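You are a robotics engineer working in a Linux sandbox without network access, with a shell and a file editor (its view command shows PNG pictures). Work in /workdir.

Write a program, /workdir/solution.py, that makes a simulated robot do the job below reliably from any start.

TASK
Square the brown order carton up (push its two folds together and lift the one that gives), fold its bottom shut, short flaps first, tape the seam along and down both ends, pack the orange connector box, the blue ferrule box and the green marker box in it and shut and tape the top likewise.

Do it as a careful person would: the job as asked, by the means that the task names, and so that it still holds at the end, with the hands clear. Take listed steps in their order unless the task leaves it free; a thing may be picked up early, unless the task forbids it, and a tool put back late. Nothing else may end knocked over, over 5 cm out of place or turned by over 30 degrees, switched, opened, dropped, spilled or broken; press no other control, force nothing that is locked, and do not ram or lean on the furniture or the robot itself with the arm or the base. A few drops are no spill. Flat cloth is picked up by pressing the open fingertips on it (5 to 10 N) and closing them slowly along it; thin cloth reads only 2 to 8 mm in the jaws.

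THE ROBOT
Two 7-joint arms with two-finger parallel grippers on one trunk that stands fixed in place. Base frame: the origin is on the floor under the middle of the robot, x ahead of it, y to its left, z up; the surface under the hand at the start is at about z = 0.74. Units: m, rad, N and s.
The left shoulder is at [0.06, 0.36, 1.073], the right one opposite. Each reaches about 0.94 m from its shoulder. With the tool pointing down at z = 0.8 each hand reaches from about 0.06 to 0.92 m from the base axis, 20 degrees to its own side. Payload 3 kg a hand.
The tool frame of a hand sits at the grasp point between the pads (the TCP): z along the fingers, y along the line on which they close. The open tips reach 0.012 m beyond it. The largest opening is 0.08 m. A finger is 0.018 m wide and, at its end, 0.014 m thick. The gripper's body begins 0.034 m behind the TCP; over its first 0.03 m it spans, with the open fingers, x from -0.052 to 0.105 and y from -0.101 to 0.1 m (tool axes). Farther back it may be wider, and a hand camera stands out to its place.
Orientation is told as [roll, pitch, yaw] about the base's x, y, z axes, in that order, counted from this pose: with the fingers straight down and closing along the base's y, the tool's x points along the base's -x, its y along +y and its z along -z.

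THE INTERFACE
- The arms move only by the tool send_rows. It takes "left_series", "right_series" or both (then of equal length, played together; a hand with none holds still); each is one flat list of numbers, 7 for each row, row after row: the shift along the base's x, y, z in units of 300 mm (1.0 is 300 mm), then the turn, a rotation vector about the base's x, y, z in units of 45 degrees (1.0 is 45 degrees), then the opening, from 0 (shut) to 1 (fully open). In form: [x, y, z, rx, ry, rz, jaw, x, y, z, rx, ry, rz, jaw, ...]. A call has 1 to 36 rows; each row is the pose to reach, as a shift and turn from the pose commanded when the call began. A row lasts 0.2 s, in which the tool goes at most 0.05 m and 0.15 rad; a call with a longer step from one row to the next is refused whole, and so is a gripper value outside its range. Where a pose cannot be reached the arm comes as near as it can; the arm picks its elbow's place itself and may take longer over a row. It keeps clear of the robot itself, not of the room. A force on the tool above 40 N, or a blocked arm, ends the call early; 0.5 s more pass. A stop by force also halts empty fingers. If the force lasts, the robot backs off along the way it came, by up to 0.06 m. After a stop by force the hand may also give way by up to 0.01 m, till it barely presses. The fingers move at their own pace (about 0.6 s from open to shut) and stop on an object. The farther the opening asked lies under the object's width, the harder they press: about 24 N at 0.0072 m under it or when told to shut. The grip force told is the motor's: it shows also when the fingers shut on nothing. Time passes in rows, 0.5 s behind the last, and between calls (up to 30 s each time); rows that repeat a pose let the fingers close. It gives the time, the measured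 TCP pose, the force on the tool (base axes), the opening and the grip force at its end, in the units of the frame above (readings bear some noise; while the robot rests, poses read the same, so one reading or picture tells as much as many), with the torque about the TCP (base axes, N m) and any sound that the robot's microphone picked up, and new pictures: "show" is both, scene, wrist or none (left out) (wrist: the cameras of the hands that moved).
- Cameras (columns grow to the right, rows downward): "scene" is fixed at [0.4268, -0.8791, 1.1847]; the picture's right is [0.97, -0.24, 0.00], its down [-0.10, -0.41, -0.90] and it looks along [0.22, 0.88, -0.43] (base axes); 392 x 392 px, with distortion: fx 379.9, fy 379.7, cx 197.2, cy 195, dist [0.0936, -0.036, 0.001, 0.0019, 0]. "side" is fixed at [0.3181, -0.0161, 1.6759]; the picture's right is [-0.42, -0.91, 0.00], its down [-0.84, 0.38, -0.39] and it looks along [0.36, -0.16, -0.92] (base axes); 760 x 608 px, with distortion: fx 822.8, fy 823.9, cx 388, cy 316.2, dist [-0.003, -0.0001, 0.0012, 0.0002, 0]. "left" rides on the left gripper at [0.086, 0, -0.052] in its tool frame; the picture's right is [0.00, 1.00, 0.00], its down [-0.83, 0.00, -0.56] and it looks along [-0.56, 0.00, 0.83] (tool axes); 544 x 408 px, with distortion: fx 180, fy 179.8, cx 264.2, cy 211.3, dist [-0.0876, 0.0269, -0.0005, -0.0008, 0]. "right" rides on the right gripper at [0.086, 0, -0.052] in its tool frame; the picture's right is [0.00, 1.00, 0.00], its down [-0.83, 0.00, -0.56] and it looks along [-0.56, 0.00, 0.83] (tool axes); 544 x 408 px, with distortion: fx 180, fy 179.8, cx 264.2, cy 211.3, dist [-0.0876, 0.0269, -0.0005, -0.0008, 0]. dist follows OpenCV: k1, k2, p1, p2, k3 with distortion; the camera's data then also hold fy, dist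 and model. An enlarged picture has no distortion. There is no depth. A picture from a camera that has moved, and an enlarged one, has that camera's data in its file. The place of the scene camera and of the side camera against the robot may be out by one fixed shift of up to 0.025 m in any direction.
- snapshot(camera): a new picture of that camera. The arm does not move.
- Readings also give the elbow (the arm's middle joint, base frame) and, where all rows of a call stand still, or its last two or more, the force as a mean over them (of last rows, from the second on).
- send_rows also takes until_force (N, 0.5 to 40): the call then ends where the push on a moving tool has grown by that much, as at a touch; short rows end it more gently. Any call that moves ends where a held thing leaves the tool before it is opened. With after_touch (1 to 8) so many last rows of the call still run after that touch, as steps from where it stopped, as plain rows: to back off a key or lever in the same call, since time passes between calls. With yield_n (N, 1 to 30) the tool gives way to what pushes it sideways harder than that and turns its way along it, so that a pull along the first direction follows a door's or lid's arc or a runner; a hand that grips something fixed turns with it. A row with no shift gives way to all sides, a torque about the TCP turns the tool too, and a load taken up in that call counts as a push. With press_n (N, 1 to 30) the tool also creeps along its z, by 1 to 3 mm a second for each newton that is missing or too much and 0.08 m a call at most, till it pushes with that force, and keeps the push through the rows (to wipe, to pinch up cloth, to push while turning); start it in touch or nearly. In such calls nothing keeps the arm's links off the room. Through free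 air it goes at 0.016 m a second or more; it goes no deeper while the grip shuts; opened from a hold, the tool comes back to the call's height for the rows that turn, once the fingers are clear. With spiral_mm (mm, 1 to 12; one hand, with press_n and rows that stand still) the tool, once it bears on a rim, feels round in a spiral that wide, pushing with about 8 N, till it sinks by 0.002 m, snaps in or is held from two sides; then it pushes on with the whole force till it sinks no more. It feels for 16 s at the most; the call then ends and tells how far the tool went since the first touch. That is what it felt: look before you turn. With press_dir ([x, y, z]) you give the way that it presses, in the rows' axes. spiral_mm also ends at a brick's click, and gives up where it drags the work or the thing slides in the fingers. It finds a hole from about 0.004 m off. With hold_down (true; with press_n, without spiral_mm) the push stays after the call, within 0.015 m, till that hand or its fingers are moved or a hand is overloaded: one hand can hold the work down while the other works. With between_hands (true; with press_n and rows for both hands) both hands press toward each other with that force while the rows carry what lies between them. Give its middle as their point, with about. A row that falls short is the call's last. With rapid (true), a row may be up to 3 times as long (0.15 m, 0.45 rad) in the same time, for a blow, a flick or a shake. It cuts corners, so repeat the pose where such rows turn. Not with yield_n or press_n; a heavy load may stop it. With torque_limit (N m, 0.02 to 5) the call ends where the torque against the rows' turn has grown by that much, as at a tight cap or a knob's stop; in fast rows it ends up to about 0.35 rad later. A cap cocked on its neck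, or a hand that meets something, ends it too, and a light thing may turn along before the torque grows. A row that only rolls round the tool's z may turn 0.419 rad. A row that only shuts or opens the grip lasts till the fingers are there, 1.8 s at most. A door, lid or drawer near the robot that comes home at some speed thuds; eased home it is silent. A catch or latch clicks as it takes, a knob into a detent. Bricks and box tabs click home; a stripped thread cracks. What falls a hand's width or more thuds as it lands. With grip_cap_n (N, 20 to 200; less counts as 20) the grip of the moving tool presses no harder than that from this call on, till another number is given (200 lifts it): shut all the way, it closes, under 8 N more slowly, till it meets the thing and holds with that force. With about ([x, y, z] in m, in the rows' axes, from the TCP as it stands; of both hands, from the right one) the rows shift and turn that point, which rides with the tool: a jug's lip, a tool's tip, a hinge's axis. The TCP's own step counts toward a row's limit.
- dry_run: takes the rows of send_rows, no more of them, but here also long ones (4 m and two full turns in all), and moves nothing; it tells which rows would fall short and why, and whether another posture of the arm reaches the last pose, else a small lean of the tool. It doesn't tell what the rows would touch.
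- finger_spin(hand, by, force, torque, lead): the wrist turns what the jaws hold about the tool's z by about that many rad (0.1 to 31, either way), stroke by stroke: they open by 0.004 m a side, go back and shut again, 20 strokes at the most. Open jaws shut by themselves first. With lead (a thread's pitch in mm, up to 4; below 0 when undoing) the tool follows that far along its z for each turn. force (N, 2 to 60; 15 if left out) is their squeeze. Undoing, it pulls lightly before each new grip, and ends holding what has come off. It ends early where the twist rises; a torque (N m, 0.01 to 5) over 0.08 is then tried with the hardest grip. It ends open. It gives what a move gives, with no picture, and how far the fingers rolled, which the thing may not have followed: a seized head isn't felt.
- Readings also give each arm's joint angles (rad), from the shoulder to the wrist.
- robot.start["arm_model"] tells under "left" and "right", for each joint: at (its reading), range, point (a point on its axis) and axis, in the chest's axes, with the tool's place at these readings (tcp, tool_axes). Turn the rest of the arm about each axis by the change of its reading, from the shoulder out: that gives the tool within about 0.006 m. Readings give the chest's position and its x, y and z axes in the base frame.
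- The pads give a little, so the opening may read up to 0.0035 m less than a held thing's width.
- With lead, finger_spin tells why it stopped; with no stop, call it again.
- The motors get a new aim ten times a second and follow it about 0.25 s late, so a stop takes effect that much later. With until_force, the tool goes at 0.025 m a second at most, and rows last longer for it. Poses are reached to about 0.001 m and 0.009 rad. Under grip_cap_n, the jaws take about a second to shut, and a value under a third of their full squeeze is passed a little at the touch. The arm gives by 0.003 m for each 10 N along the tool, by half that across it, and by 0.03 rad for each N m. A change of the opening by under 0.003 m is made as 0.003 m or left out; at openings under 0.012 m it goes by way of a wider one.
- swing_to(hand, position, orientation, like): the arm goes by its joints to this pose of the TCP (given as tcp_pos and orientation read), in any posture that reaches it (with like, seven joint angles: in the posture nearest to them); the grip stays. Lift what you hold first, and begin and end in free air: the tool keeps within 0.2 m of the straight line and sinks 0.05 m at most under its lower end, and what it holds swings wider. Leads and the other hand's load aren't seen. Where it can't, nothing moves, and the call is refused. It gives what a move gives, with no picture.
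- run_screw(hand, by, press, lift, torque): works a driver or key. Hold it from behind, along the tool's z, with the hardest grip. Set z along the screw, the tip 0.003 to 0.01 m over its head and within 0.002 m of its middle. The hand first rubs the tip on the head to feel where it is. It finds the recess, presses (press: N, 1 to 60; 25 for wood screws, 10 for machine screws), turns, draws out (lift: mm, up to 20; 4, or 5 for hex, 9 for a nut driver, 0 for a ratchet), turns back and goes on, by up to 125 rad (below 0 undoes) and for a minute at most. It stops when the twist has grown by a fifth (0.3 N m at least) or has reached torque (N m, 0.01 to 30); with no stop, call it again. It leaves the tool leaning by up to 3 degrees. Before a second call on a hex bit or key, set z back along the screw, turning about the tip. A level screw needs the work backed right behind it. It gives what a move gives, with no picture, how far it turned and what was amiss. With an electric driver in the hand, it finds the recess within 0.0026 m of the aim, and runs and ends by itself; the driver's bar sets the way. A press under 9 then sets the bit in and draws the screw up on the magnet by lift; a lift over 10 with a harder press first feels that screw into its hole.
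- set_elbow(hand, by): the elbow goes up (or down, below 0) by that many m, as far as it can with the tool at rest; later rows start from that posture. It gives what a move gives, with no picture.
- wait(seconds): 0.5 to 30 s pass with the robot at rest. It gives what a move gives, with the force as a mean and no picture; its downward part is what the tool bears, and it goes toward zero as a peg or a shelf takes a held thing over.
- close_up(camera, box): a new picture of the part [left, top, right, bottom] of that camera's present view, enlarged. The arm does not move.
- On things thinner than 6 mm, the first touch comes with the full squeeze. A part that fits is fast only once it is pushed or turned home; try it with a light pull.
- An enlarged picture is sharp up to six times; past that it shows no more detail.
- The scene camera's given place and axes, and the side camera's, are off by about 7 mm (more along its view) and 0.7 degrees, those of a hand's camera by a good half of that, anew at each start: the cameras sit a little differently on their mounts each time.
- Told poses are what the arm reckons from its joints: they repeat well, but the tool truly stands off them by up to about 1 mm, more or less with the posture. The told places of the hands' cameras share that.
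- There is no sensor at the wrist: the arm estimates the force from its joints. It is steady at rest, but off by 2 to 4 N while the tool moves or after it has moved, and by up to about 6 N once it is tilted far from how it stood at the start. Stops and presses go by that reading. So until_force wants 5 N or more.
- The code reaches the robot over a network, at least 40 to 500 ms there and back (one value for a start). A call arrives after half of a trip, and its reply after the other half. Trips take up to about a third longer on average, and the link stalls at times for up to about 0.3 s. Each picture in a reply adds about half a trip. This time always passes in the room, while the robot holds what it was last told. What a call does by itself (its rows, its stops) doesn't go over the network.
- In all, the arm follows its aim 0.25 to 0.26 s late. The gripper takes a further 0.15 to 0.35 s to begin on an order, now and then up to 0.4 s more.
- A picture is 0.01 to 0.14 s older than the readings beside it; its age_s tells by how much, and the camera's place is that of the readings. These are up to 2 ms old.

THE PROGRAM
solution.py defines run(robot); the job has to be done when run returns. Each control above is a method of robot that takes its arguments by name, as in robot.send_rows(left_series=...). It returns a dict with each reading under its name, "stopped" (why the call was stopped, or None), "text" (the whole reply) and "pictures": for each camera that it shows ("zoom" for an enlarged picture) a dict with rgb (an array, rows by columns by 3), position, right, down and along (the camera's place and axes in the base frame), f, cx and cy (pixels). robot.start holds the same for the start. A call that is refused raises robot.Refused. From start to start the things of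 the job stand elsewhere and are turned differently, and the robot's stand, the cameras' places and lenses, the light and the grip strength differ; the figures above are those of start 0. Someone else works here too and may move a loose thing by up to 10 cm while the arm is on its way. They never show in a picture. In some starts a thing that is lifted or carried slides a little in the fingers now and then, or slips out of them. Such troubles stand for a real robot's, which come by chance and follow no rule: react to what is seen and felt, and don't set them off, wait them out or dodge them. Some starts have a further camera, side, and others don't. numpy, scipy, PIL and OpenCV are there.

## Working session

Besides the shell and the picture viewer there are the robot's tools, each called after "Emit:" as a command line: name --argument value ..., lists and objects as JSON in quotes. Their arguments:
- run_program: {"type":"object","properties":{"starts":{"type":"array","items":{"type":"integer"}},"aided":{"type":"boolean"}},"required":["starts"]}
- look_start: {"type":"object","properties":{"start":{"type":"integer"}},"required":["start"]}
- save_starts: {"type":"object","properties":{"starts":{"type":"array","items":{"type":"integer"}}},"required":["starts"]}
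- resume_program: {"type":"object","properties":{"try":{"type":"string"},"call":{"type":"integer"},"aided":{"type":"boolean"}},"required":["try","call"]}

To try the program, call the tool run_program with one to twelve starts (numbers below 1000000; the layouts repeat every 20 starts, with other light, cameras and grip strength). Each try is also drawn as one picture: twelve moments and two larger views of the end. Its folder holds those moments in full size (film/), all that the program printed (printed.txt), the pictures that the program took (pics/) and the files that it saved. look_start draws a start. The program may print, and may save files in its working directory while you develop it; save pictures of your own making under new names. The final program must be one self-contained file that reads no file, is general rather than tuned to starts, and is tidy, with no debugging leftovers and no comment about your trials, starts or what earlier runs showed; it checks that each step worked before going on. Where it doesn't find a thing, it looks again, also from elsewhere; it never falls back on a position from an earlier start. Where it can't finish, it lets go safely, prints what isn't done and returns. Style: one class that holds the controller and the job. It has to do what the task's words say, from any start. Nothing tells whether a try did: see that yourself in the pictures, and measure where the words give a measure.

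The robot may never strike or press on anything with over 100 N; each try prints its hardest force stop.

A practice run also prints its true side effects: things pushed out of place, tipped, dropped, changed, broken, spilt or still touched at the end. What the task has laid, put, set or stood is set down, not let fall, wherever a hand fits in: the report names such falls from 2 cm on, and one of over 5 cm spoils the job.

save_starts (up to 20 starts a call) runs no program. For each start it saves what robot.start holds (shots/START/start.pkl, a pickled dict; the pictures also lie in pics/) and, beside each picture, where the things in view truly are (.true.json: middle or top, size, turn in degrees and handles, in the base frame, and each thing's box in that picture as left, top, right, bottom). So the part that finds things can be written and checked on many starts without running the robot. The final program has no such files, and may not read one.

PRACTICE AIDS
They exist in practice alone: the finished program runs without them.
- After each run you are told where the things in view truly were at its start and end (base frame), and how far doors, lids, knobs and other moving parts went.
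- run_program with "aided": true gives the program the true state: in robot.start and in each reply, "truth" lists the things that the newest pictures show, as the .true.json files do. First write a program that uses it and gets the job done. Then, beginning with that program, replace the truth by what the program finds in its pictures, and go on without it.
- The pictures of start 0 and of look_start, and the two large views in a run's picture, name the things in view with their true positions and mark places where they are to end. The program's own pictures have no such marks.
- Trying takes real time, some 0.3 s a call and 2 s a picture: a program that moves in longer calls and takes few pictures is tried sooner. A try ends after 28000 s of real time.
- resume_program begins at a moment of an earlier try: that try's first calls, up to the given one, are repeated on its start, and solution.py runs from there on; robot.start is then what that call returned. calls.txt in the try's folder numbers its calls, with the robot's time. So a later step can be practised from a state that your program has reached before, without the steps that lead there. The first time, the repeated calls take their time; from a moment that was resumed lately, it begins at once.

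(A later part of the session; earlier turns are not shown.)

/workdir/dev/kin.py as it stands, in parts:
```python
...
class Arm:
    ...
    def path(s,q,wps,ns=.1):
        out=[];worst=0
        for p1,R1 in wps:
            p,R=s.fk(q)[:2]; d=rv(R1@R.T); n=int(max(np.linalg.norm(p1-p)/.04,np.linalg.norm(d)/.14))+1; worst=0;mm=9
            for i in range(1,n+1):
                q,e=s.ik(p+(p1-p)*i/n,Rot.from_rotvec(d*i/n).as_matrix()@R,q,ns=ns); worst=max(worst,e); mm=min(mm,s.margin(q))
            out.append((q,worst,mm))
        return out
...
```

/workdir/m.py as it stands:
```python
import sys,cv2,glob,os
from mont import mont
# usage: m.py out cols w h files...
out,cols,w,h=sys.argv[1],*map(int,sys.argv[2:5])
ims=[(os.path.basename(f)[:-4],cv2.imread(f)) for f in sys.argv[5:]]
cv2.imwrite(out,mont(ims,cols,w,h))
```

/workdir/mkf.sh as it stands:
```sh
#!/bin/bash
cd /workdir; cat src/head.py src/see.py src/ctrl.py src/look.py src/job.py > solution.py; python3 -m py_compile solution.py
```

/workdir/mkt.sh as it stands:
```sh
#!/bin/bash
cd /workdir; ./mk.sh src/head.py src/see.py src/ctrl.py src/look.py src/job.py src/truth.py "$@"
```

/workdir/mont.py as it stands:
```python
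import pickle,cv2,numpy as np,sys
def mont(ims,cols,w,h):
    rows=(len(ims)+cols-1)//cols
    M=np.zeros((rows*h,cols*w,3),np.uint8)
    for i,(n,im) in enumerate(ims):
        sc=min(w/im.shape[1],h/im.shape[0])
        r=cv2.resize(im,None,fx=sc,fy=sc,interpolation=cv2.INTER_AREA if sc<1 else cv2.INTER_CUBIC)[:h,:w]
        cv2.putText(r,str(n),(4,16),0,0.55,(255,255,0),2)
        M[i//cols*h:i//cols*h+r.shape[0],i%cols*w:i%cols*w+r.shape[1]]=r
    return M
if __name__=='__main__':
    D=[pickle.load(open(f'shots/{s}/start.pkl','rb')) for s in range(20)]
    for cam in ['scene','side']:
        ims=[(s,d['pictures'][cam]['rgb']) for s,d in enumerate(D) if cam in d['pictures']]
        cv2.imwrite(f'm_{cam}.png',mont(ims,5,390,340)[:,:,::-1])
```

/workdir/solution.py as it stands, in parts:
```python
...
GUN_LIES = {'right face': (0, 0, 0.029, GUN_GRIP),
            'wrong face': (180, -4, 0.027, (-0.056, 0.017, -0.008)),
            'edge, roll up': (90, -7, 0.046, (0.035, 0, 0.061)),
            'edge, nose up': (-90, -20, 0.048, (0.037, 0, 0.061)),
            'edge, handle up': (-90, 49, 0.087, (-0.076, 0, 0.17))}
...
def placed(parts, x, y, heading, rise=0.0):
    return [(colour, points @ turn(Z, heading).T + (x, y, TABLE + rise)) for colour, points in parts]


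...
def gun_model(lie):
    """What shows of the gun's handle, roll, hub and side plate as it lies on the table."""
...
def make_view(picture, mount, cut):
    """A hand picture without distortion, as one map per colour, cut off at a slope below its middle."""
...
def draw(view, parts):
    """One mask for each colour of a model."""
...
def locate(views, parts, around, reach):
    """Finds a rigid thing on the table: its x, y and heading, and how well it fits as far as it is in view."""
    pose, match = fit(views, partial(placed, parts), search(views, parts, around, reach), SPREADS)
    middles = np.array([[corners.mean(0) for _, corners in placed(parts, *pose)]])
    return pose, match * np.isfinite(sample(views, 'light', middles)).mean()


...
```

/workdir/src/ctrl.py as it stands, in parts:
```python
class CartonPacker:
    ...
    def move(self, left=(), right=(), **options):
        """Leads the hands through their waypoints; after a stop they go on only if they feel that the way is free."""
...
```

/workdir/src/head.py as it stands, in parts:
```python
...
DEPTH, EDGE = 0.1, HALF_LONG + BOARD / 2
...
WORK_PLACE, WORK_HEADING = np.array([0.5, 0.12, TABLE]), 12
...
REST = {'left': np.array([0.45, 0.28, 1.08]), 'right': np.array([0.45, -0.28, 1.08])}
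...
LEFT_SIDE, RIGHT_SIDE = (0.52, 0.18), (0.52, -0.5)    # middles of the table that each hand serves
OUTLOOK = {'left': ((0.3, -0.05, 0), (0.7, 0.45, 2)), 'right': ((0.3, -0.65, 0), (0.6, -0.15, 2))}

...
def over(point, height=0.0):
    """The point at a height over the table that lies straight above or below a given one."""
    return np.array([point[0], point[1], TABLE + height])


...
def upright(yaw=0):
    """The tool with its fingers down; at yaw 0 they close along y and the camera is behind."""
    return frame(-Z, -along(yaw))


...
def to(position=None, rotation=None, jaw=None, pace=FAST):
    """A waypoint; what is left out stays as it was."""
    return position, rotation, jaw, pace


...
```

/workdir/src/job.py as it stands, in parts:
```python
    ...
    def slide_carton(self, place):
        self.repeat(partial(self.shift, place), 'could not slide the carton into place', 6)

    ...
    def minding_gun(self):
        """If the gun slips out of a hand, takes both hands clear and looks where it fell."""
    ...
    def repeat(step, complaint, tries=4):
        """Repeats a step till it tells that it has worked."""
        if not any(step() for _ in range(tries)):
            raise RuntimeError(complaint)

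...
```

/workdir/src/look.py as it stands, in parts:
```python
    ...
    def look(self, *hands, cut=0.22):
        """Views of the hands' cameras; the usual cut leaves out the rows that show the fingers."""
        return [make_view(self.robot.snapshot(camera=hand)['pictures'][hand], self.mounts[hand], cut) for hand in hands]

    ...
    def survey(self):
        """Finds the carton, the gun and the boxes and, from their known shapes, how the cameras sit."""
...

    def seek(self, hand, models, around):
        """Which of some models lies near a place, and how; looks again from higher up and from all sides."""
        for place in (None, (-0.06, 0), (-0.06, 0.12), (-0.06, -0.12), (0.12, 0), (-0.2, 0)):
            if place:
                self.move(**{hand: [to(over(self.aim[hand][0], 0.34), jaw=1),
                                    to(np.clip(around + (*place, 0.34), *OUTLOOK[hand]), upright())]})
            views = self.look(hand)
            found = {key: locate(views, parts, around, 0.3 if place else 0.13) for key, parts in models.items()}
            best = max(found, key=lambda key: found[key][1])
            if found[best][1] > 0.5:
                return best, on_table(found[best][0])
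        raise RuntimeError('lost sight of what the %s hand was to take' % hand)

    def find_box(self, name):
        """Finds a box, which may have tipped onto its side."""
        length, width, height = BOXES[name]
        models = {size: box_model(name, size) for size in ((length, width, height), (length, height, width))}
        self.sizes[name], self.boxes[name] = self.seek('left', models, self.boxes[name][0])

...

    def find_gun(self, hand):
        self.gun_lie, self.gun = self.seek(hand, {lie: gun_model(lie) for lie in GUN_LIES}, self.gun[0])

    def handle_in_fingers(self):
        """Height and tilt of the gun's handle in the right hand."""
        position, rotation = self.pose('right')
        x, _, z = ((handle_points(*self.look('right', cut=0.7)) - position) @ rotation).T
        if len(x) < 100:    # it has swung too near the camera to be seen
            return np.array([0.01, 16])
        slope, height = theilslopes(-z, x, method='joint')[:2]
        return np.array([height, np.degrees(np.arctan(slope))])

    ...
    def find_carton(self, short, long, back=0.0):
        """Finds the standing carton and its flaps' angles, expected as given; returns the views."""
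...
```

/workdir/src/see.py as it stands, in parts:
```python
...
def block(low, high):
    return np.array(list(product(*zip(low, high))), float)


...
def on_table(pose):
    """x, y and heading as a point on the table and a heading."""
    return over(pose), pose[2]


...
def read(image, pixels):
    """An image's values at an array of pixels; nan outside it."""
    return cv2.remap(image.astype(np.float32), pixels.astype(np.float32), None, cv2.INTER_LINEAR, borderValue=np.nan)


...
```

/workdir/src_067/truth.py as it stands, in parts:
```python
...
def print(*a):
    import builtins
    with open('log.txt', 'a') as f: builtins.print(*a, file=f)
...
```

```bash
cd /workdir; mkdir -p src_084; cp src/*.py src_084/; cp solution.py src_084/solution_clean.py; python m.py v.png 4 400 400 runs/084_start1*/film/11_*; ls runs/084_start161/pics/*.png | tail -22 | xargs -n1 basename | tr '\n' ' '; tail -48 runs/084_start161/calls.txt | tr '\n' ';'; python m.py w.png 4 408 306 $(ls runs/084_start161/pics/*.png | tail -20)
```

```text
295_right.png 297_right.png 299_right.png 314_right.png 316_right.png 318_right.png 327_right.png 330_left.png 331_right.png 336_left.png 337_right.png 343_left.png 344_right.png 349_right.png 354_right.png 356_right.png 362_right.png 364_right.png 366_right.png 368_right.png 370_right.png 372_right.png 281 640.6 s send_rows;282 642.7 s send_rows;283 643.7 s send_rows;284 643.7 s snapshot;285 647.0 s send_rows;286 649.0 s send_rows;287 649.1 s snapshot;288 649.2 s snapshot;289 657.1 s send_rows;290 658.9 s send_rows;291 662.5 s send_rows;292 662.6 s snapshot;293 662.6 s snapshot;294 670.6 s send_rows;295 672.7 s send_rows;296 676.2 s send_rows;297 678.1 s swing_to;298 679.8 s swing_to;299 679.8 s snapshot;300 679.9 s snapshot;301 681.6 s send_rows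;302 685.9 s swing_to;303 688.5 s send_rows;304 690.8 s send_rows;305 690.9 s snapshot;306 693.0 s send_rows;307 695.7 s send_rows;308 697.4 s send_rows;309 697.4 s snapshot;310 703.2 s send_rows;311 703.2 s snapshot;312 707.9 s send_rows;313 713.1 s send_rows;314 714.6 s send_rows;315 716.5 s swing_to;316 718.7 s swing_to;317 718.7 s snapshot;318 721.3 s send_rows;319 721.3 s snapshot;320 722.8 s send_rows;321 722.8 s snapshot;322 724.2 s send_rows;323 724.3 s snapshot;324 726.3 s send_rows;325 726.3 s snapshot;326 728.9 s send_rows;327 729.0 s snapshot;328 731.6 s send_rows;
```

View /workdir/v.png

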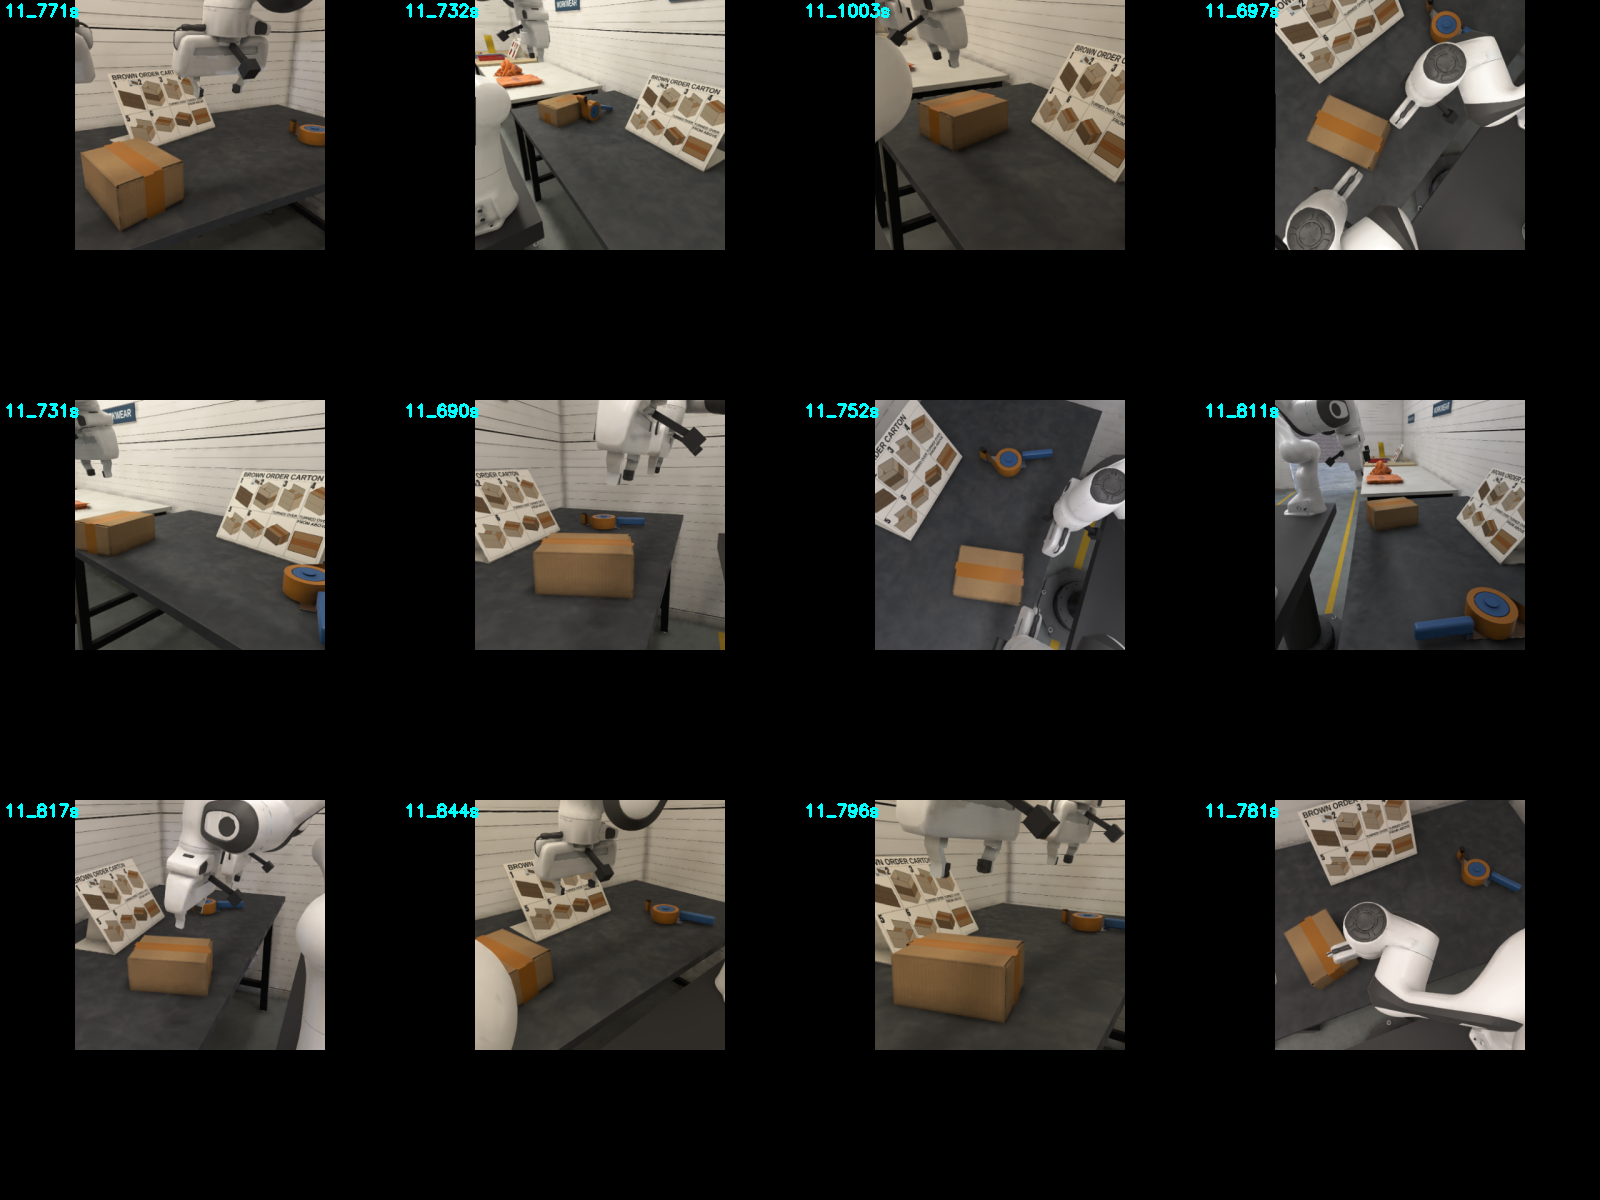

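View /workdir/w.png

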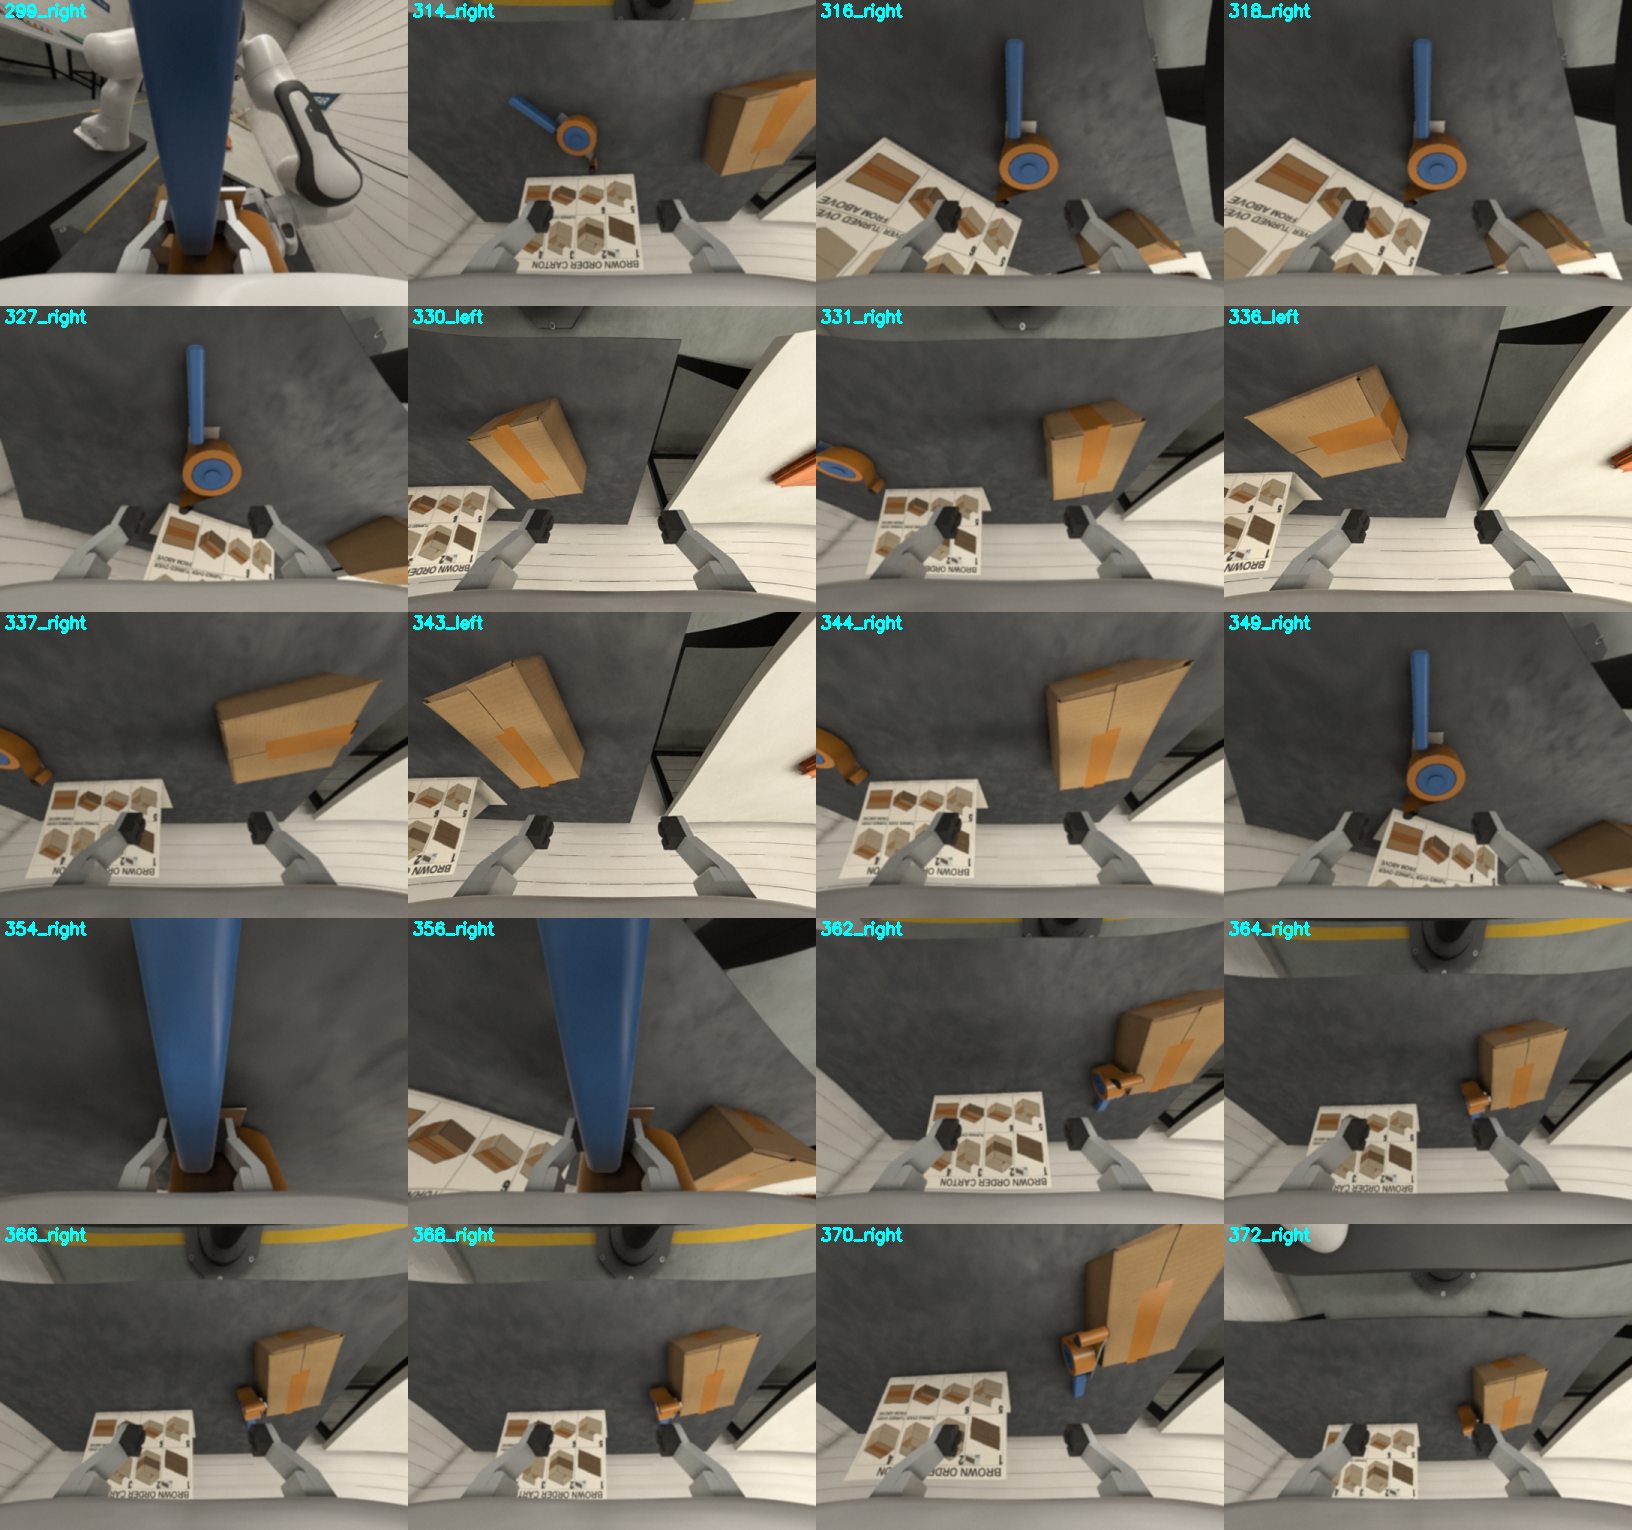

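```bash
cd /workdir; cat runs/084_start161/pics/362_right.json | head -c 900; echo; cat > dev/t30.py <<'E'
import sys, json, numpy as np, cv2
sys.path.insert(0, '.')
from solution import *
from PIL import Image
def load(p):
    d = json.load(open(p + '.json')); d['rgb'] = np.array(Image.open(p + '.png').convert('RGB')); return d
if __name__ == '__main__':
  outs = []
  for n in (362, 364, 366, 368, 370, 372):
    pic = load('runs/084_start161/pics/%d_right' % n); v = make_view(pic, np.zeros(6), 0.22)
    print(n, np.round(pic['position'], 3))
    res = {}
    for lie in GUN_LIES:
        pose, m = locate([v], gun_model(lie), np.array([0.5, 0.0]), 0.3); res[lie] = pose, m
        print('   ', lie, np.round(pose, 3), round(m, 2))
    lie = max(res, key=lambda k: res[k][1])
    im = np.dstack([v['blue'], v['orange'] * 0.6, v['orange']]) * 255
    im = im.astype(np.uint8).copy()
    for c, m in draw(v, placed(gun_model(lie), *res[lie][0])).items():
        cv2.drawContours(im, cv2.findContours(m, cv2.RETR_LIST, cv2.CHAIN_APPROX_NONE)[0], -1, (255, 255, 255), 1)
    outs.append(im)
  cv2.imwrite('v.png', np.vstack([np.hstack(outs[:3]), np.hstack(outs[3:])]))
E
python dev/t30.py
```

```text
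{"position": [0.3633, -0.2811, 1.1319], "right": [-0.0015, 1.0, 0.0001], "down": [0.8261, 0.0011, 0.5635], "along": [0.5635, 0.0009, -0.8261], "f": 180.0, "cx": 264.2, "cy": 211.3, "fy": 179.8, "dist": [-0.0876, 0.0269, -0.0005, -0.0008, 0], "model": "radial", "age_s": 0.049}
362 [ 0.363 -0.281  1.132]
    right face [ 0.749  0.081 25.07 ] 0.1
    wrong face [   0.686   -0.224 -114.935] 0.18
    edge, roll up [   0.653    0.273 -171.022] 0.3
    edge, nose up [ 6.47000e-01  2.90000e-02 -1.55572e+02] 0.6
    edge, handle up [ 0.511  0.246 16.123] 0.24
364 [ 0.301 -0.15   1.133]
    right face [ 7.06000e-01  9.30000e-02 -1.31453e+02] 0.0
    wrong face [  0.235   0.182 -95.718] 0.33
    edge, roll up [   0.676    0.231 -168.44 ] 0.3
    edge, nose up [ 5.85000e-01  1.38000e-01 -1.48881e+02] 0.08
    edge, handle up [   0.659    0.232 -165.824] 0.31
366 [ 0.301 -0.15   1.133]
    right face [ 7.06000e-01  9.30000e-02 -1.31626e+02] 0.0
    wrong face [  0.235   0.181 -95.773] 0.33
    edge, roll up [   0.676    0.23  -168.445] 0.28
    edge, nose up [ 5.85000e-01  1.39000e-01 -1.48208e+02] 0.1
    edge, handle up [   0.659    0.232 -165.87 ] 0.3
368 [ 0.302 -0.169  1.133]
    right face [ 6.99000e-01  9.60000e-02 -1.32351e+02] 0.0
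    wrong face [  0.235   0.16  -95.79 ] 0.32
    edge, roll up [   0.676    0.237 -168.643] 0.28
    edge, nose up [ 5.86000e-01  1.34000e-01 -1.49657e+02] 0.08
    edge, handle up [   0.659    0.238 -166.411] 0.28
370 [ 0.482 -0.15   1.134]
    right face [6.59000e-01 4.10000e-02 1.86342e+02] 0.46
    wrong face [   0.802   -0.212 -111.647] 0.21
    edge, roll up [ 0.493  0.196 17.935] 0.2
    edge, nose up [  0.461   0.127 -19.781] 0.1
    edge, handle up [ 0.506  0.207 15.171] 0.15
372 [ 0.214 -0.15   1.132]
    right face [  0.641   0.176 127.827] 0.0
    wrong face [  0.196   0.203 -90.122] 0.18
    edge, roll up [   0.699    0.236 -165.334] 0.0
    edge, nose up [   0.611    0.213 -161.599] 0.0
    edge, handle up [ 0.561  0.197 19.862] 0.0
```

View /workdir/v.png

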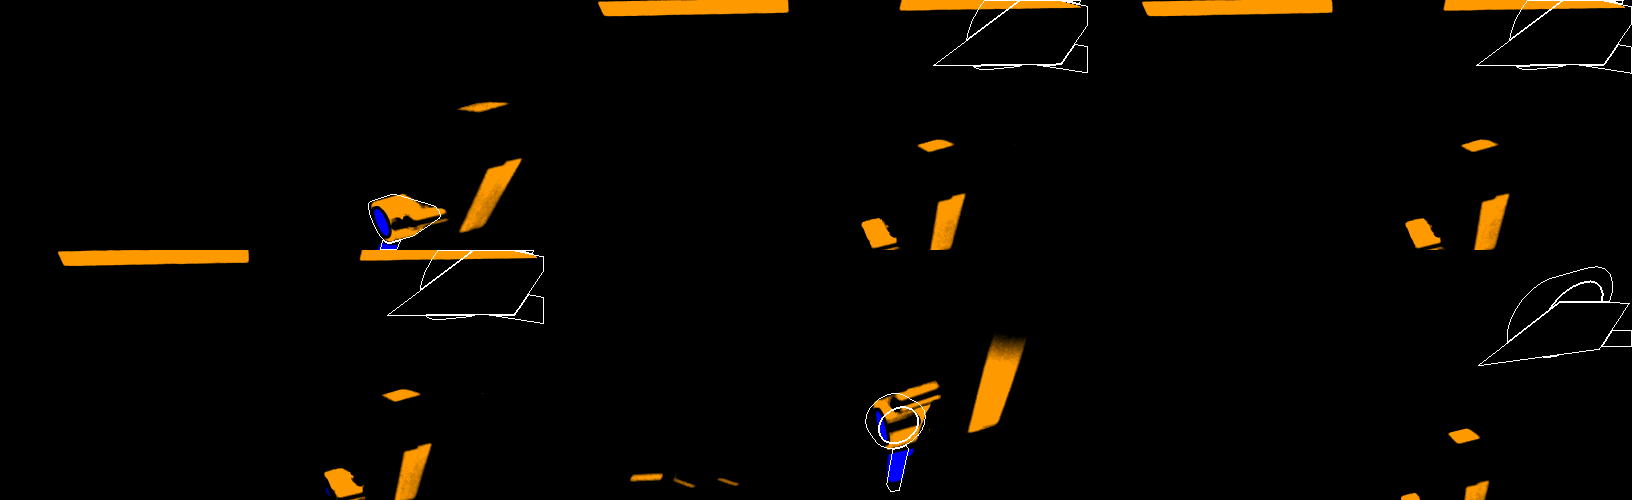

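```bash
cd /workdir; python - <<'E'
import re
p='src/look.py'; s=open(p).read()
old=s[s.index("    def seek(self"):s.index("    def find_box(self")]
new='''    def seek(self, hand, models, around, ignored=()):
        """Which of some models lies near a place, and how; looks again from higher up and from all sides."""
        for place in (None, (-0.06, 0), (0.12, 0), (-0.06, 0.12), (-0.06, -0.12), (-0.2, 0)):
            if place:
                self.move(**{hand: [to(over(self.aim[hand][0], 0.34), jaw=1),
                                    to(np.clip(around + (*place, 0.34), *OUTLOOK[hand]), upright())]})
            view, = self.look(hand)
            for colour, mask in draw(view, ignored).items():
                view[colour] *= 1 - mask
            for reach in (0.13, 0.3):
                found = {key: locate([view], parts, around, reach) for key, parts in models.items()}
                best = max(found, key=lambda key: found[key][1])
                if found[best][1] > 0.5:
                    return best, on_table(found[best][0])
        raise RuntimeError('lost sight of what the %s hand was to take' % hand)

'''
s=s.replace(old,new)
old=s[s.index("    def find_gun(self"):s.index("    def handle_in_fingers")]
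new='''    def find_gun(self, hand):
        """Finds the gun however it lies; the tape on the seam has the colour of its roll and is left out."""
        seam = placed([('orange', block((-0.13, -0.04, 0), (0.13, 0.04, 0)))], *self.centre[:2], self.heading, self.height)
        self.gun_lie, self.gun = self.seek(hand, {lie: gun_model(lie) for lie in GUN_LIES}, self.gun[0], seam)

'''
s=s.replace(old,new)
open(p,'w').write(s)
p='src/head.py'; s=open(p).read()
s=s.replace("(0.6, -0.15, 2))}","(0.6, -0.05, 2))}")
open(p,'w').write(s)
E
./mkf.sh; cat > dev/t31.py <<'E'
import sys; sys.path.insert(0,'dev')
from t30 import *
for n in (362, 364, 366, 368, 370, 372):
    pic = load('runs/084_start161/pics/%d_right' % n); v = make_view(pic, np.zeros(6), 0.22)
    seam = placed([('orange', block((-0.13, -0.04, 0), (0.13, 0.04, 0)))], 0.5, 0.12, 14, 0.108)
    for c, m in draw(v, seam).items(): v[c] *= 1 - m
    for reach in (0.13, 0.3):
        print(n, reach, ' | '.join('%s %.3f %.3f %4d m%.2f' % (lie[-7:], *r[0], r[1]) for lie in GUN_LIES for r in [locate([v], gun_model(lie), np.array([0.447, -0.05]), reach)]))
E
python dev/t31.py; cat src/truth.py | head -130
```

```text
362 0.13 ht face 0.591 0.040   -3 m0.18 | ng face 0.318 -0.051 -171 m0.01 | roll up 0.571 -0.004   64 m0.23 | nose up 0.536 -0.048   59 m0.13 | ndle up 0.584 0.017   67 m0.39
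362 0.3 ht face 0.708 0.093   40 m0.27 | ng face 0.696 -0.355   90 m0.31 | roll up 0.717 0.105 -152 m0.22 | nose up 0.648 0.028 -155 m0.62 | ndle up 0.631 0.131 -111 m0.14
364 0.13 ht face 0.600 0.021    4 m0.08 | ng face 0.316 0.070  166 m0.01 | roll up 0.577 0.008   32 m0.31 | nose up 0.576 0.007   34 m0.15 | ndle up 0.596 0.019   29 m0.42
364 0.3 ht face 0.705 0.090 -131 m0.00 | ng face 0.235 0.177  -95 m0.30 | roll up 0.716 0.098 -145 m0.39 | nose up 0.651 0.041 -154 m0.41 | ndle up 0.700 0.094 -143 m0.41
366 0.13 ht face 0.586 0.037   11 m0.12 | ng face 0.317 0.071  167 m0.01 | roll up 0.577 0.008   32 m0.30 | nose up 0.575 0.007   34 m0.14 | ndle up 0.594 0.020   34 m0.37
366 0.3 ht face 0.708 0.095 -131 m0.00 | ng face 0.235 0.178  -95 m0.32 | roll up 0.713 0.102 -143 m0.38 | nose up 0.651 0.040 -154 m0.43 | ndle up 0.700 0.093 -143 m0.40
368 0.13 ht face 0.600 0.020    1 m0.14 | ng face 0.279 0.097 -130 m0.13 | roll up 0.575 0.009   38 m0.29 | nose up 0.572 0.006   38 m0.13 | ndle up 0.591 0.021   38 m0.31
368 0.3 ht face 0.700 0.095 -132 m0.00 | ng face 0.235 0.158  -95 m0.30 | roll up 0.703 0.114 -137 m0.38 | nose up 0.648 0.044 -152 m0.39 | ndle up 0.692 0.103 -138 m0.39
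370 0.13 ht face 0.319 -0.178   72 m0.00 | ng face 0.323 0.070  -84 m0.00 | roll up 0.319 -0.178  104 m0.00 | nose up 0.319 -0.178  108 m0.00 | ndle up 0.552 0.027   15 m0.17
370 0.3 ht face 0.659 0.041  186 m0.46 | ng face 0.716 -0.363   88 m0.31 | roll up 0.652 0.060 -171 m0.21 | nose up 0.653 0.029 -158 m0.80 | ndle up 0.700 0.068  177 m0.09
372 0.13 ht face 0.597 0.030   -3 m0.04 | ng face 0.588 0.056    2 m0.01 | roll up 0.582 0.026  -26 m0.07 | nose up 0.570 -0.105  117 m0.00 | ndle up 0.598 0.014   27 m0.00
372 0.3 ht face 0.636 -0.022   67 m0.00 | ng face 0.197 0.195  -89 m0.18 | roll up 0.685 -0.090  119 m0.00 | nose up 0.631 0.054 -123 m0.00 | ndle up 0.660 -0.087  109 m0.00


import os, sys, pickle, time
np.set_printoptions(precision=4, suppress=True, linewidth=170)
MOCK = '/mock/' in os.getcwd()
def print(*a):
    import builtins
    with open('log.txt', 'a') as f: builtins.print(*a, file=f)
def where():
    f = sys._getframe(2); out = []
    while f and len(out) < 2:
        n = f.f_code.co_name
        if n not in ('move', 'move_both', 'carry', 'send', 'run', '<listcomp>', '<genexpr>', 'repeat', 'reach', 'look'): out.append(n)
        f = f.f_back
    return '<'.join(out)
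class Dev(CartonPacker):
    """Logging only."""
    def __init__(s, robot):
        s.truth = {}; s.k = 0; s.t0 = time.time(); os.makedirs('views', exist_ok=True)
        super().__init__(robot); s.note(robot.start)
    def note(s, r):
        for t in r.get('truth') or []: s.truth[t['name'].replace('brown order ', '')] = dict(t, n=s.robot.i)
        return r
    def send(s, series, **kw):
        aim = dict(s.aim); s.robot.label = where()
        try: super().send(series, **kw)
        finally:
            r = s.note(s.reading); o = '#%d t%.0f %s' % (s.robot.i, r['t'], where())
            for h in series:
                e = (s.pose(h)[0] - aim[h][0]) * 1000
                o += ' |%s p%s' % (h[0], np.round(s.pose(h)[0], 3))
                if np.abs(e).max() > 1.2 and 'between_hands' not in kw: o += ' e%s' % np.round(e, 1)
                if np.abs(r[h + '_contact_force']).max() > 4.5: o += ' F%s' % np.round(r[h + '_contact_force'], 0)
                if r[h + '_grasp_force'] > 5: o += ' w%.1f g%.0f M%s' % (r[h + '_grip_width'] * 1000, r[h + '_grasp_force'], np.round(r[h + '_moment'], 1))
            print(o, *[l[:150] for l in r['text'].split('\n') if l.startswith('heard') or 'out of reach' in l], (r['stopped'] or '')[:110])
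    def look(s, *hands, cut=.22):
        if MOCK: return [s.robot.snapshot(camera=h) for h in hands]
        pics = [s.note(s.robot.snapshot(camera=h))['pictures'][h] for h in hands]; s.k += 1; kind = where().replace('overlook<', '').split('<')[0]
        state = {k: getattr(s, k) for k in ('centre', 'heading', 'height', 'flaps', 'gun', 'boxes', 'sizes', 'mounts', 'gun_lie')}
        pickle.dump((kind, pics, dict(state, hands=hands), s.truth, s.reading), open('views/%03d_%s.pkl' % (s.k, kind), 'wb'))
        return [make_view(p, s.mounts[h], cut) for p, h in zip(pics, hands)]
    def off(s, name, pose, period=360):
        t = s.truth.get(name)
        if not t: return '%s %.0f' % (np.round(pose[0][:2], 3), pose[1])
        return 'err %s %.1f z%.3f tilt%.0f age%d' % (np.round((pose[0][:2] - t['centre'][:2]) * 1000, 1), wrap(pose[1] - t['yaw'], period), t['centre'][2], t['tilt'], s.robot.i - t['n'])
    def true_flat(s):
        t = s.truth['carton back wall']; p = np.array([*t['centre'][:2], TABLE]); a = t['axis']; yaw = np.degrees(np.arctan2(a[0], -a[1]))
        return p - along(yaw) * .08, yaw
    def flat_off(s):
        if 'carton back wall' not in s.truth: return '%s %.0f' % (np.round(s.centre[:2], 3), s.heading)
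        c, h = s.true_flat(); return 'err %s %.1f' % (np.round((s.centre - c)[:2] * 1000, 1), wrap(s.heading - h))
    def survey(s):
        t = time.process_time(); super().survey()
        print('    V%d survey cpu%.1f flat' % (s.k, time.process_time() - t), s.flat_off(), 'gun', s.off('blue tape gun', s.gun), *(s.off(n, s.boxes[n], 180) for n in BOXES), *(np.round(m * 1000) for m in s.mounts.values()))
    def find_box(s, name):
        super().find_box(name); print('    V%d' % s.k, name, s.off(name, s.boxes[name], 180), s.sizes[name] if s.sizes[name] != BOXES[name] else '')
    def box_between_fingers(s, name):
        r = super().box_between_fingers(name); print('    V%d between' % s.k, r, s.off(name, s.boxes[name], 180)); return r
    def find_gun(s, hand):
        super().find_gun(hand); print('    V%d gun side' % s.k, s.gun_lie, np.round(s.gun[0][:2], 3), round(s.gun[1]), s.off('blue tape gun', s.gun))
    def handle_in_fingers(s):
        r = super().handle_in_fingers(); print('    V%d handle %.1f mm %.1f deg' % (s.k, r[0] * 1000, r[1])); return r
    def find_flat_carton(s):
        super().find_flat_carton(); print('    V%d flat' % s.k, np.round(s.centre[:2], 3), '%.1f' % s.heading, s.flat_off())
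    def carton_off(s, g):
        o = '%s %.1f d%s %.1f' % (np.round(s.centre[:2], 3), s.heading, np.round((s.centre - g[0])[:2] * 1000), wrap(s.heading - g[1]))
        W = ['carton %s wall' % k for k in ('left', 'right')]
        if all(k in s.truth for k in W):
            l, r = (np.array(s.truth[k]['centre']) for k in W); h = np.degrees(np.arctan2(*(r - l)[1::-1]))
            o += ' err%s %.1f age%d' % (np.round((s.centre - (l + r) / 2)[:2] * 1000, 1), wrap(s.heading - h, 180), s.robot.i - min(s.truth[k]['n'] for k in W))
        return o
    def fit_carton(s, views, model, guess, spreads):
        g = s.centre, s.heading; t = time.process_time(); r = super().fit_carton(views, model, guess, spreads)
        print('    V%d carton' % s.k, s.carton_off(g), None if r is None else np.round(r), 'cpu%.1f' % (time.process_time() - t)); return r
    def find_carton(s, *a, **kw):
        r = super().find_carton(*a, **kw)
        print('       flaps', np.round(s.flaps), ' '.join('%s=%.0f' % (''.join(w[0] if w != 'back' else 'k' for w in n.split()[1:]), t['now']) for n, t in sorted(s.truth.items()) if 'now' in t)); return r
    def near_half_taped(s, views):
        r = super().near_half_taped(views); print('    V%d taped' % s.k, r)
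        if not MOCK: s.robot.snapshot(camera='scene')
        return r
    def boxes_inside(s, views):
        r = super().boxes_inside(views); print('    V%d inside' % s.k, r); return r
class Blind(Dev):
    """For the kinematic mock: believes its guesses."""
    def survey(s):
        global locate, locate_flat, adjust, fit, sample
        s.truth.setdefault('blue tape gun', dict(centre=[.55, -.52, .77], yaw=15, tilt=0, n=0))
        s.truth.setdefault('carton back wall', dict(centre=[.574, .005, .74], axis=[-.17, -.99, 0], n=0))
        c, h = s.true_flat(); poses = [(*c[:2], h), *((*s.truth[n]['centre'][:2], s.truth[n]['yaw']) for n in ('blue tape gun', *BOXES))]
        W = int(os.environ.get('WORST', 0)); it = iter([(p, 0) for p in poses] * 2 * W + [(p, 1) for p in poses])
        locate = locate_flat = lambda *a: next(it); adjust = lambda scene, start, *a: (start, 1)
        super().survey()
        def locate(views, parts, around, reach):
            gun = parts[0][0] == 'blue'; s.miss = getattr(s, 'miss', 0) + 1
            if W and s.miss % 60 in range(1, 21 if gun else 9): return (0, 0, 0), 0
            if gun: return (*s.gun[0][:2], s.gun[1]), 0.8 + 0.1 * np.allclose(parts[0][1], gun_model(list(GUN_LIES)[getattr(s, 'flip', 0)])[0][1])
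            return (*around[:2], s.boxes[parts[0][0]][1]), 1
        def locate_flat(views, around, reach): return (*s.centre[:2], s.heading), float(reach > .2 or not W)
        def fit(views, model, start, *a): return np.array(start, float), 1
    def find_carton(s, short, long, back=0.0):
        s.flaps = np.array((short, long) * 2)
        for rise in (0.17, 0.22)[:1 + int(os.environ.get('WORST', 0))]: v = s.overlook(s.centre - X * back, s.height + rise + 0.06 * (long < 90))
        return v
    def handle_in_fingers(s): s.look('right'); s.nh = getattr(s, 'nh', 0) + 1; return np.array([0, float(os.environ.get('TIP', 0)) * (s.nh % 4 == 2)])
    def near_half_taped(s, views): return True
    def boxes_inside(s, views): return set(BOXES)
    def tape_down(s):
        super().tape_down()
        if os.environ.get('DROP'):
            x, y, h, f = eval(os.environ['DROP']); s.fell = np.array([x, y, TABLE]), h; s.flip = f; s.robot.rb.r['right_grip_width'] = 0; raise InterruptedError('right hand')
    def find_gun(s, hand):
        if getattr(s, 'fell', None): s.gun, s.fell = s.fell, None
        super().find_gun(hand)
    def pass_gun(s):
        super().pass_gun(); s.flip = 0
    def lay_gun_down(s, *a, tilt=0):
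        super().lay_gun_down(*a, tilt=tilt)
        if tilt: s.flip = 1
def run(robot):
    (Blind if MOCK else Dev)(robot).run()
```

```bash
cd /workdir; cat mk.sh; ls dev; cat dev/drop*.py 2>/dev/null | head -60
```

```text
#!/bin/bash
# usage: [R="'012_start18',13"] mk.sh files...
cd /workdir; (cat "$@"; echo "RESUME=(${R})"; cat dev/replay.py) > solution.py; python3 -m py_compile solution.py
base.py
cap.py
cap_038_start38.pkl
cut.py
e1.py
e2.py
e2_keep.py
fake.py
from.py
g1.py
ikfit.py
jump.py
kin.py
lay.py
mock.py
old
p1.py
p10.py
p1t.py
p2.py
p3.py
p4.py
p5.py
p6.py
p7.py
p8.py
p9.py
probe.py
ref.pkl
ref2.pkl
rep.py
replay.py
s0.py
s1.py
s2.py
s3.pkl
s3.py
s4.py
s5.py
s6.py
see_masks.py
slips.py
strips.py
sum.sh
t1.py
t10.py
t11.py
t12.py
t13.py
t14.py
t15.py
t16.py
t17.py
t18.py
t19.py
t2.py
t20.py
t21.py
t22.py
t23.py
t24.py
t25.py
t26.py
t27.py
t3.py
t30.py
t31.py
t4.py
t5.py
t6.py
t7.py
t8.py
t9.py
tv.py
vv.py
x1.py
x2.py
x3.py
x4.py
x5.py
y1.py
y2.py
y3.py
z1.py
z2.py
z3.py
z4.py
z5.py
z6.py
z7.py
z8.py
zoom.py
```

```bash
cd /workdir; cat dev/replay.py; cat dev/z8.py; ls runs/084_start161/pics | head -20 | tr '\n' ' '; head -12 runs/084_start161/calls.txt | tr '\n' ';'
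```

```text
import os as _os, pickle as _pk, time as _tm
class _Rec:
    """Development only: records every reply; with RESUME it feeds the recorded ones back first."""
    def __init__(s,robot):
        s.rb=robot; s.Refused=robot.Refused; s.i=0; s.upto=0
        _os.makedirs('rep',exist_ok=True)
        if RESUME:
            s.src='/workdir/runs/'+RESUME[0]+'/rep/'; s.upto=RESUME[1]
            s.start=s.old(0)
        else:
            s.start=robot.start; s.put(0,('start',robot.start))
    def old(s,i):
        f=_os.path.realpath(s.src+'%d.pkl'%i); _os.symlink(f,'rep/%d.pkl'%i)
        s.name,r=_pk.load(open(f,'rb'))
        if isinstance(r,dict) and 'left_tcp_pos' in r: s.rd=r
        return r
    def put(s,i,r): _pk.dump(r,open('rep/%d.pkl'%i,'wb'))
    def __getattr__(s,name):
        def call(**kw):
            s.i+=1
            if s.i<=s.upto:
                r=s.old(s.i)
                if s.name!=name: raise RuntimeError('replay out of step at %d: %s vs %s'%(s.i,s.name,name))
                if s.i==s.upto:
                    print('======== live from here',s.i)
                    if hasattr(type(s.rb),'load'): s.rb.load(s.rd); s.rb.n=s.i
            else:
                try: r=getattr(s.rb,name)(**kw)
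                except s.Refused as e: r=('refused',str(e))
                s.put(s.i,(name,r))
            if isinstance(r,tuple): raise s.Refused(r[1])
            return r
        return call
_run=run
def run(robot):
    try: _run(_Rec(robot))
    except Exception:
        import traceback; print('Traceback',traceback.format_exc()[-700:])

class _Same(_Step):
    def spread_top(self):
        try: Dev.spread_top(self)
        except RuntimeError: print(self.reading['text'][:1800]); self.tell()
        raise SystemExit
def run(robot):
    try: _Same(robot).run()
    except SystemExit: pass
000_left.json 000_left.png 000_right.json 000_right.png 000_scene.json 000_scene.png 000_side.json 000_side.png 002_left.json 002_left.png 003_right.json 003_right.png 005_left.json 005_left.png 006_right.json 006_right.png 009_left.json 009_left.png 012_left.json 012_left.png 1 1.6 s send_rows;2 1.7 s snapshot;3 1.8 s snapshot;4 4.6 s send_rows;5 4.6 s snapshot;6 4.7 s snapshot;7 8.0 s send_rows;8 8.0 s snapshot;9 9.5 s send_rows;10 11.6 s send_rows;11 11.7 s snapshot;12 13.4 s send_rows;
```

```bash
cd /workdir; cat > dev/r161.py <<'E'

import json
from PIL import Image
def _load(p):
    d = json.load(open(p + '.json')); d['rgb'] = np.array(Image.open(p + '.png').convert('RGB')); return d
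class _Cont(Dev):
    def go(s, folder, names, height):
        pics = iter([_load('/workdir/runs/%s/pics/%s' % (folder, n)) for n in names])
        s.look = lambda *h, **k: [make_view(next(pics), np.zeros(6), .22) for _ in h]
        s.move = s.adopt_pose = s.untwist = lambda *a, **k: None
        s.survey(); del s.look, s.move, s.adopt_pose, s.untwist
        s.gun_home = s.gun; s.centre, s.heading, s.height, s.flaps = WORK_PLACE, 13, height, np.full(4, 90.)
        with s.minding_gun(): raise InterruptedError('right hand')
        s.repeat(s.gun_is_home, 'could not put the tape gun back', 10)
        s.move(right=[to(REST['right'], upright())])
        s.slide_carton(WORK_PLACE)
        s.find_carton(90, 90, back=0.08)
        s.repeat(s.tape_near_half, 'the tape does not stick', 6)
def run(robot):
    _Cont(robot).go('084_start161', ['002_left', '003_right', '005_left', '006_right'], DEPTH + 0.008)
E
./mkt.sh dev/r161.py
```

```text
(no output)
```

Emit:
resume_program --try "084_start161" --call 312

```text
start 161: the program ran to its end; ended at 919 s after 105 calls; force stops 1, the hardest at 40 N; side effects: none; picture: runs/085_start161/film.png
truly, at the start (base frame, m): brown order carton middle [0.449, -0.208, 0.742], turned -78.0 degrees; orange connector box middle [0.398, -0.019, 0.76], turned -126.0 degrees; brown order carton inside top [0.406, -0.218, 0.823], turned -78.0 degrees; blue ferrule box middle [0.451, 0.182, 0.758], turned -149.0 degrees; green marker box middle [0.678, 0.03, 0.756], turned 113.0 degrees; brown order carton back wall middle [0.484, -0.364, 0.751], turned to 178.0 degrees (shut 90.0, open 0.0); brown order carton right wall middle [0.49, -0.394, 0.745], turned to 2.0 degrees (shut 90.0, open 0.0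); brown order carton back bottom flap middle [0.395, -0.384, 0.751], turned to 0.0 degrees (shut 90.0, open 0.0); brown order carton right bottom flap middle [0.405, -0.412, 0.745], turned to -0.0 degrees (shut 90.0, open 0.0); brown order carton back top flap middle [0.573, -0.344, 0.751], turned to 0.0 degrees (shut 90.0, open 0.0); brown order carton right top flap middle [0.576, -0.375, 0.745], turned to -0.0 degrees (shut 90.0, open 0.0); brown order carton front bottom flap middle [0.36, -0.228, 0.742], turned to 0.0 degrees (shut 90.0, open 0.0); brown order carton left wall middle [0.443, -0.179, 0.748], turned to 2.0 degrees (shut 90.0, open 0.0); brown order carton front top flap middle [0.539, -0.188, 0.742], turned to 0.0 degrees (shut 90.0, open 0.0); brown order carton left bottom flap middle [0.358, -0.198, 0.748], turned to 0.0 degrees (shut 90.0, open 0.0); blue tape gun middle [0.521, -0.609, 0.769], turned 32.0 degrees
truly, at the end (base frame, m): brown order carton middle [0.487, 0.207, 0.792], turned 7.0 degrees; orange connector box middle [0.499, 0.12, 0.763], turned 97.0 degrees; brown order carton inside top [0.497, 0.126, 0.748], turned 7.0 degrees; blue ferrule box middle [0.567, 0.129, 0.765], turned 95.0 degrees; green marker box middle [0.423, 0.11, 0.763], turned -82.0 degrees; brown order carton front top flap middle [0.492, 0.167, 0.843], turned to 90.1 degrees (shut 90.0, open 0.0); brown order carton left top flap middle [0.429, 0.119, 0.839], turned to 89.8 degrees (shut 90.0, open 0.0); brown order carton back top flap middle [0.508, 0.086, 0.843], turned to 90.0 degrees (shut 90.0, open 0.0); brown order carton left wall middle [0.389, 0.113, 0.792], turned to 87.6 degrees (shut 90.0, open 0.0); brown order carton back wall middle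 [0.513, 0.046, 0.792], turned to 92.4 degrees (shut 90.0, open 0.0); brown order carton left bottom flap middle [0.429, 0.119, 0.745], turned to 89.7 degrees (shut 90.0, open 0.0); brown order carton front bottom flap middle [0.492, 0.167, 0.742], turned to 90.0 degrees (shut 90.0, open 0.0); brown order carton back bottom flap middle [0.508, 0.086, 0.742], turned to 90.0 degrees (shut 90.0, open 0.0)
truly, parts that move: brown order carton back wall turns from 90 (shut) to 0 (open) degrees: 178 at the start, 90.3 to 178 on the way, 92.4 at the end; brown order carton right wall turns from 90 (shut) to 0 (open) degrees: 2 at the start, 2 to 89.7 on the way, 87.6 at the end; brown order carton back bottom flap turns from 90 (shut) to 0 (open) degrees: 0 at the start, -0.2 to 90.3 on the way, 90 at the end; brown order carton right bottom flap turns from 90 (shut) to 0 (open) degrees: -0 at the start, -0 to 167.4 on the way, 89.7 at the end; brown order carton back top flap turns from 90 (shut) to 0 (open) degrees: 0 at the start, -44 to 90.3 on the way, 90 at the end; brown order carton right top flap turns from 90 (shut) to 0 (open) degrees: -0 at the start, -42.7 to 103.7 on the way, 89.8 at the end; brown order carton front bottom flap turns from 90 (shut) to 0 (open) degrees: 0 at the start, -0.2 to 90.3 on the way, 90 at the end; brown order carton left wall turns from 90 (shut) to 0 (open) degrees: 2 at the start, 2 to 89.7 on the way, 87.6 at the end
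```

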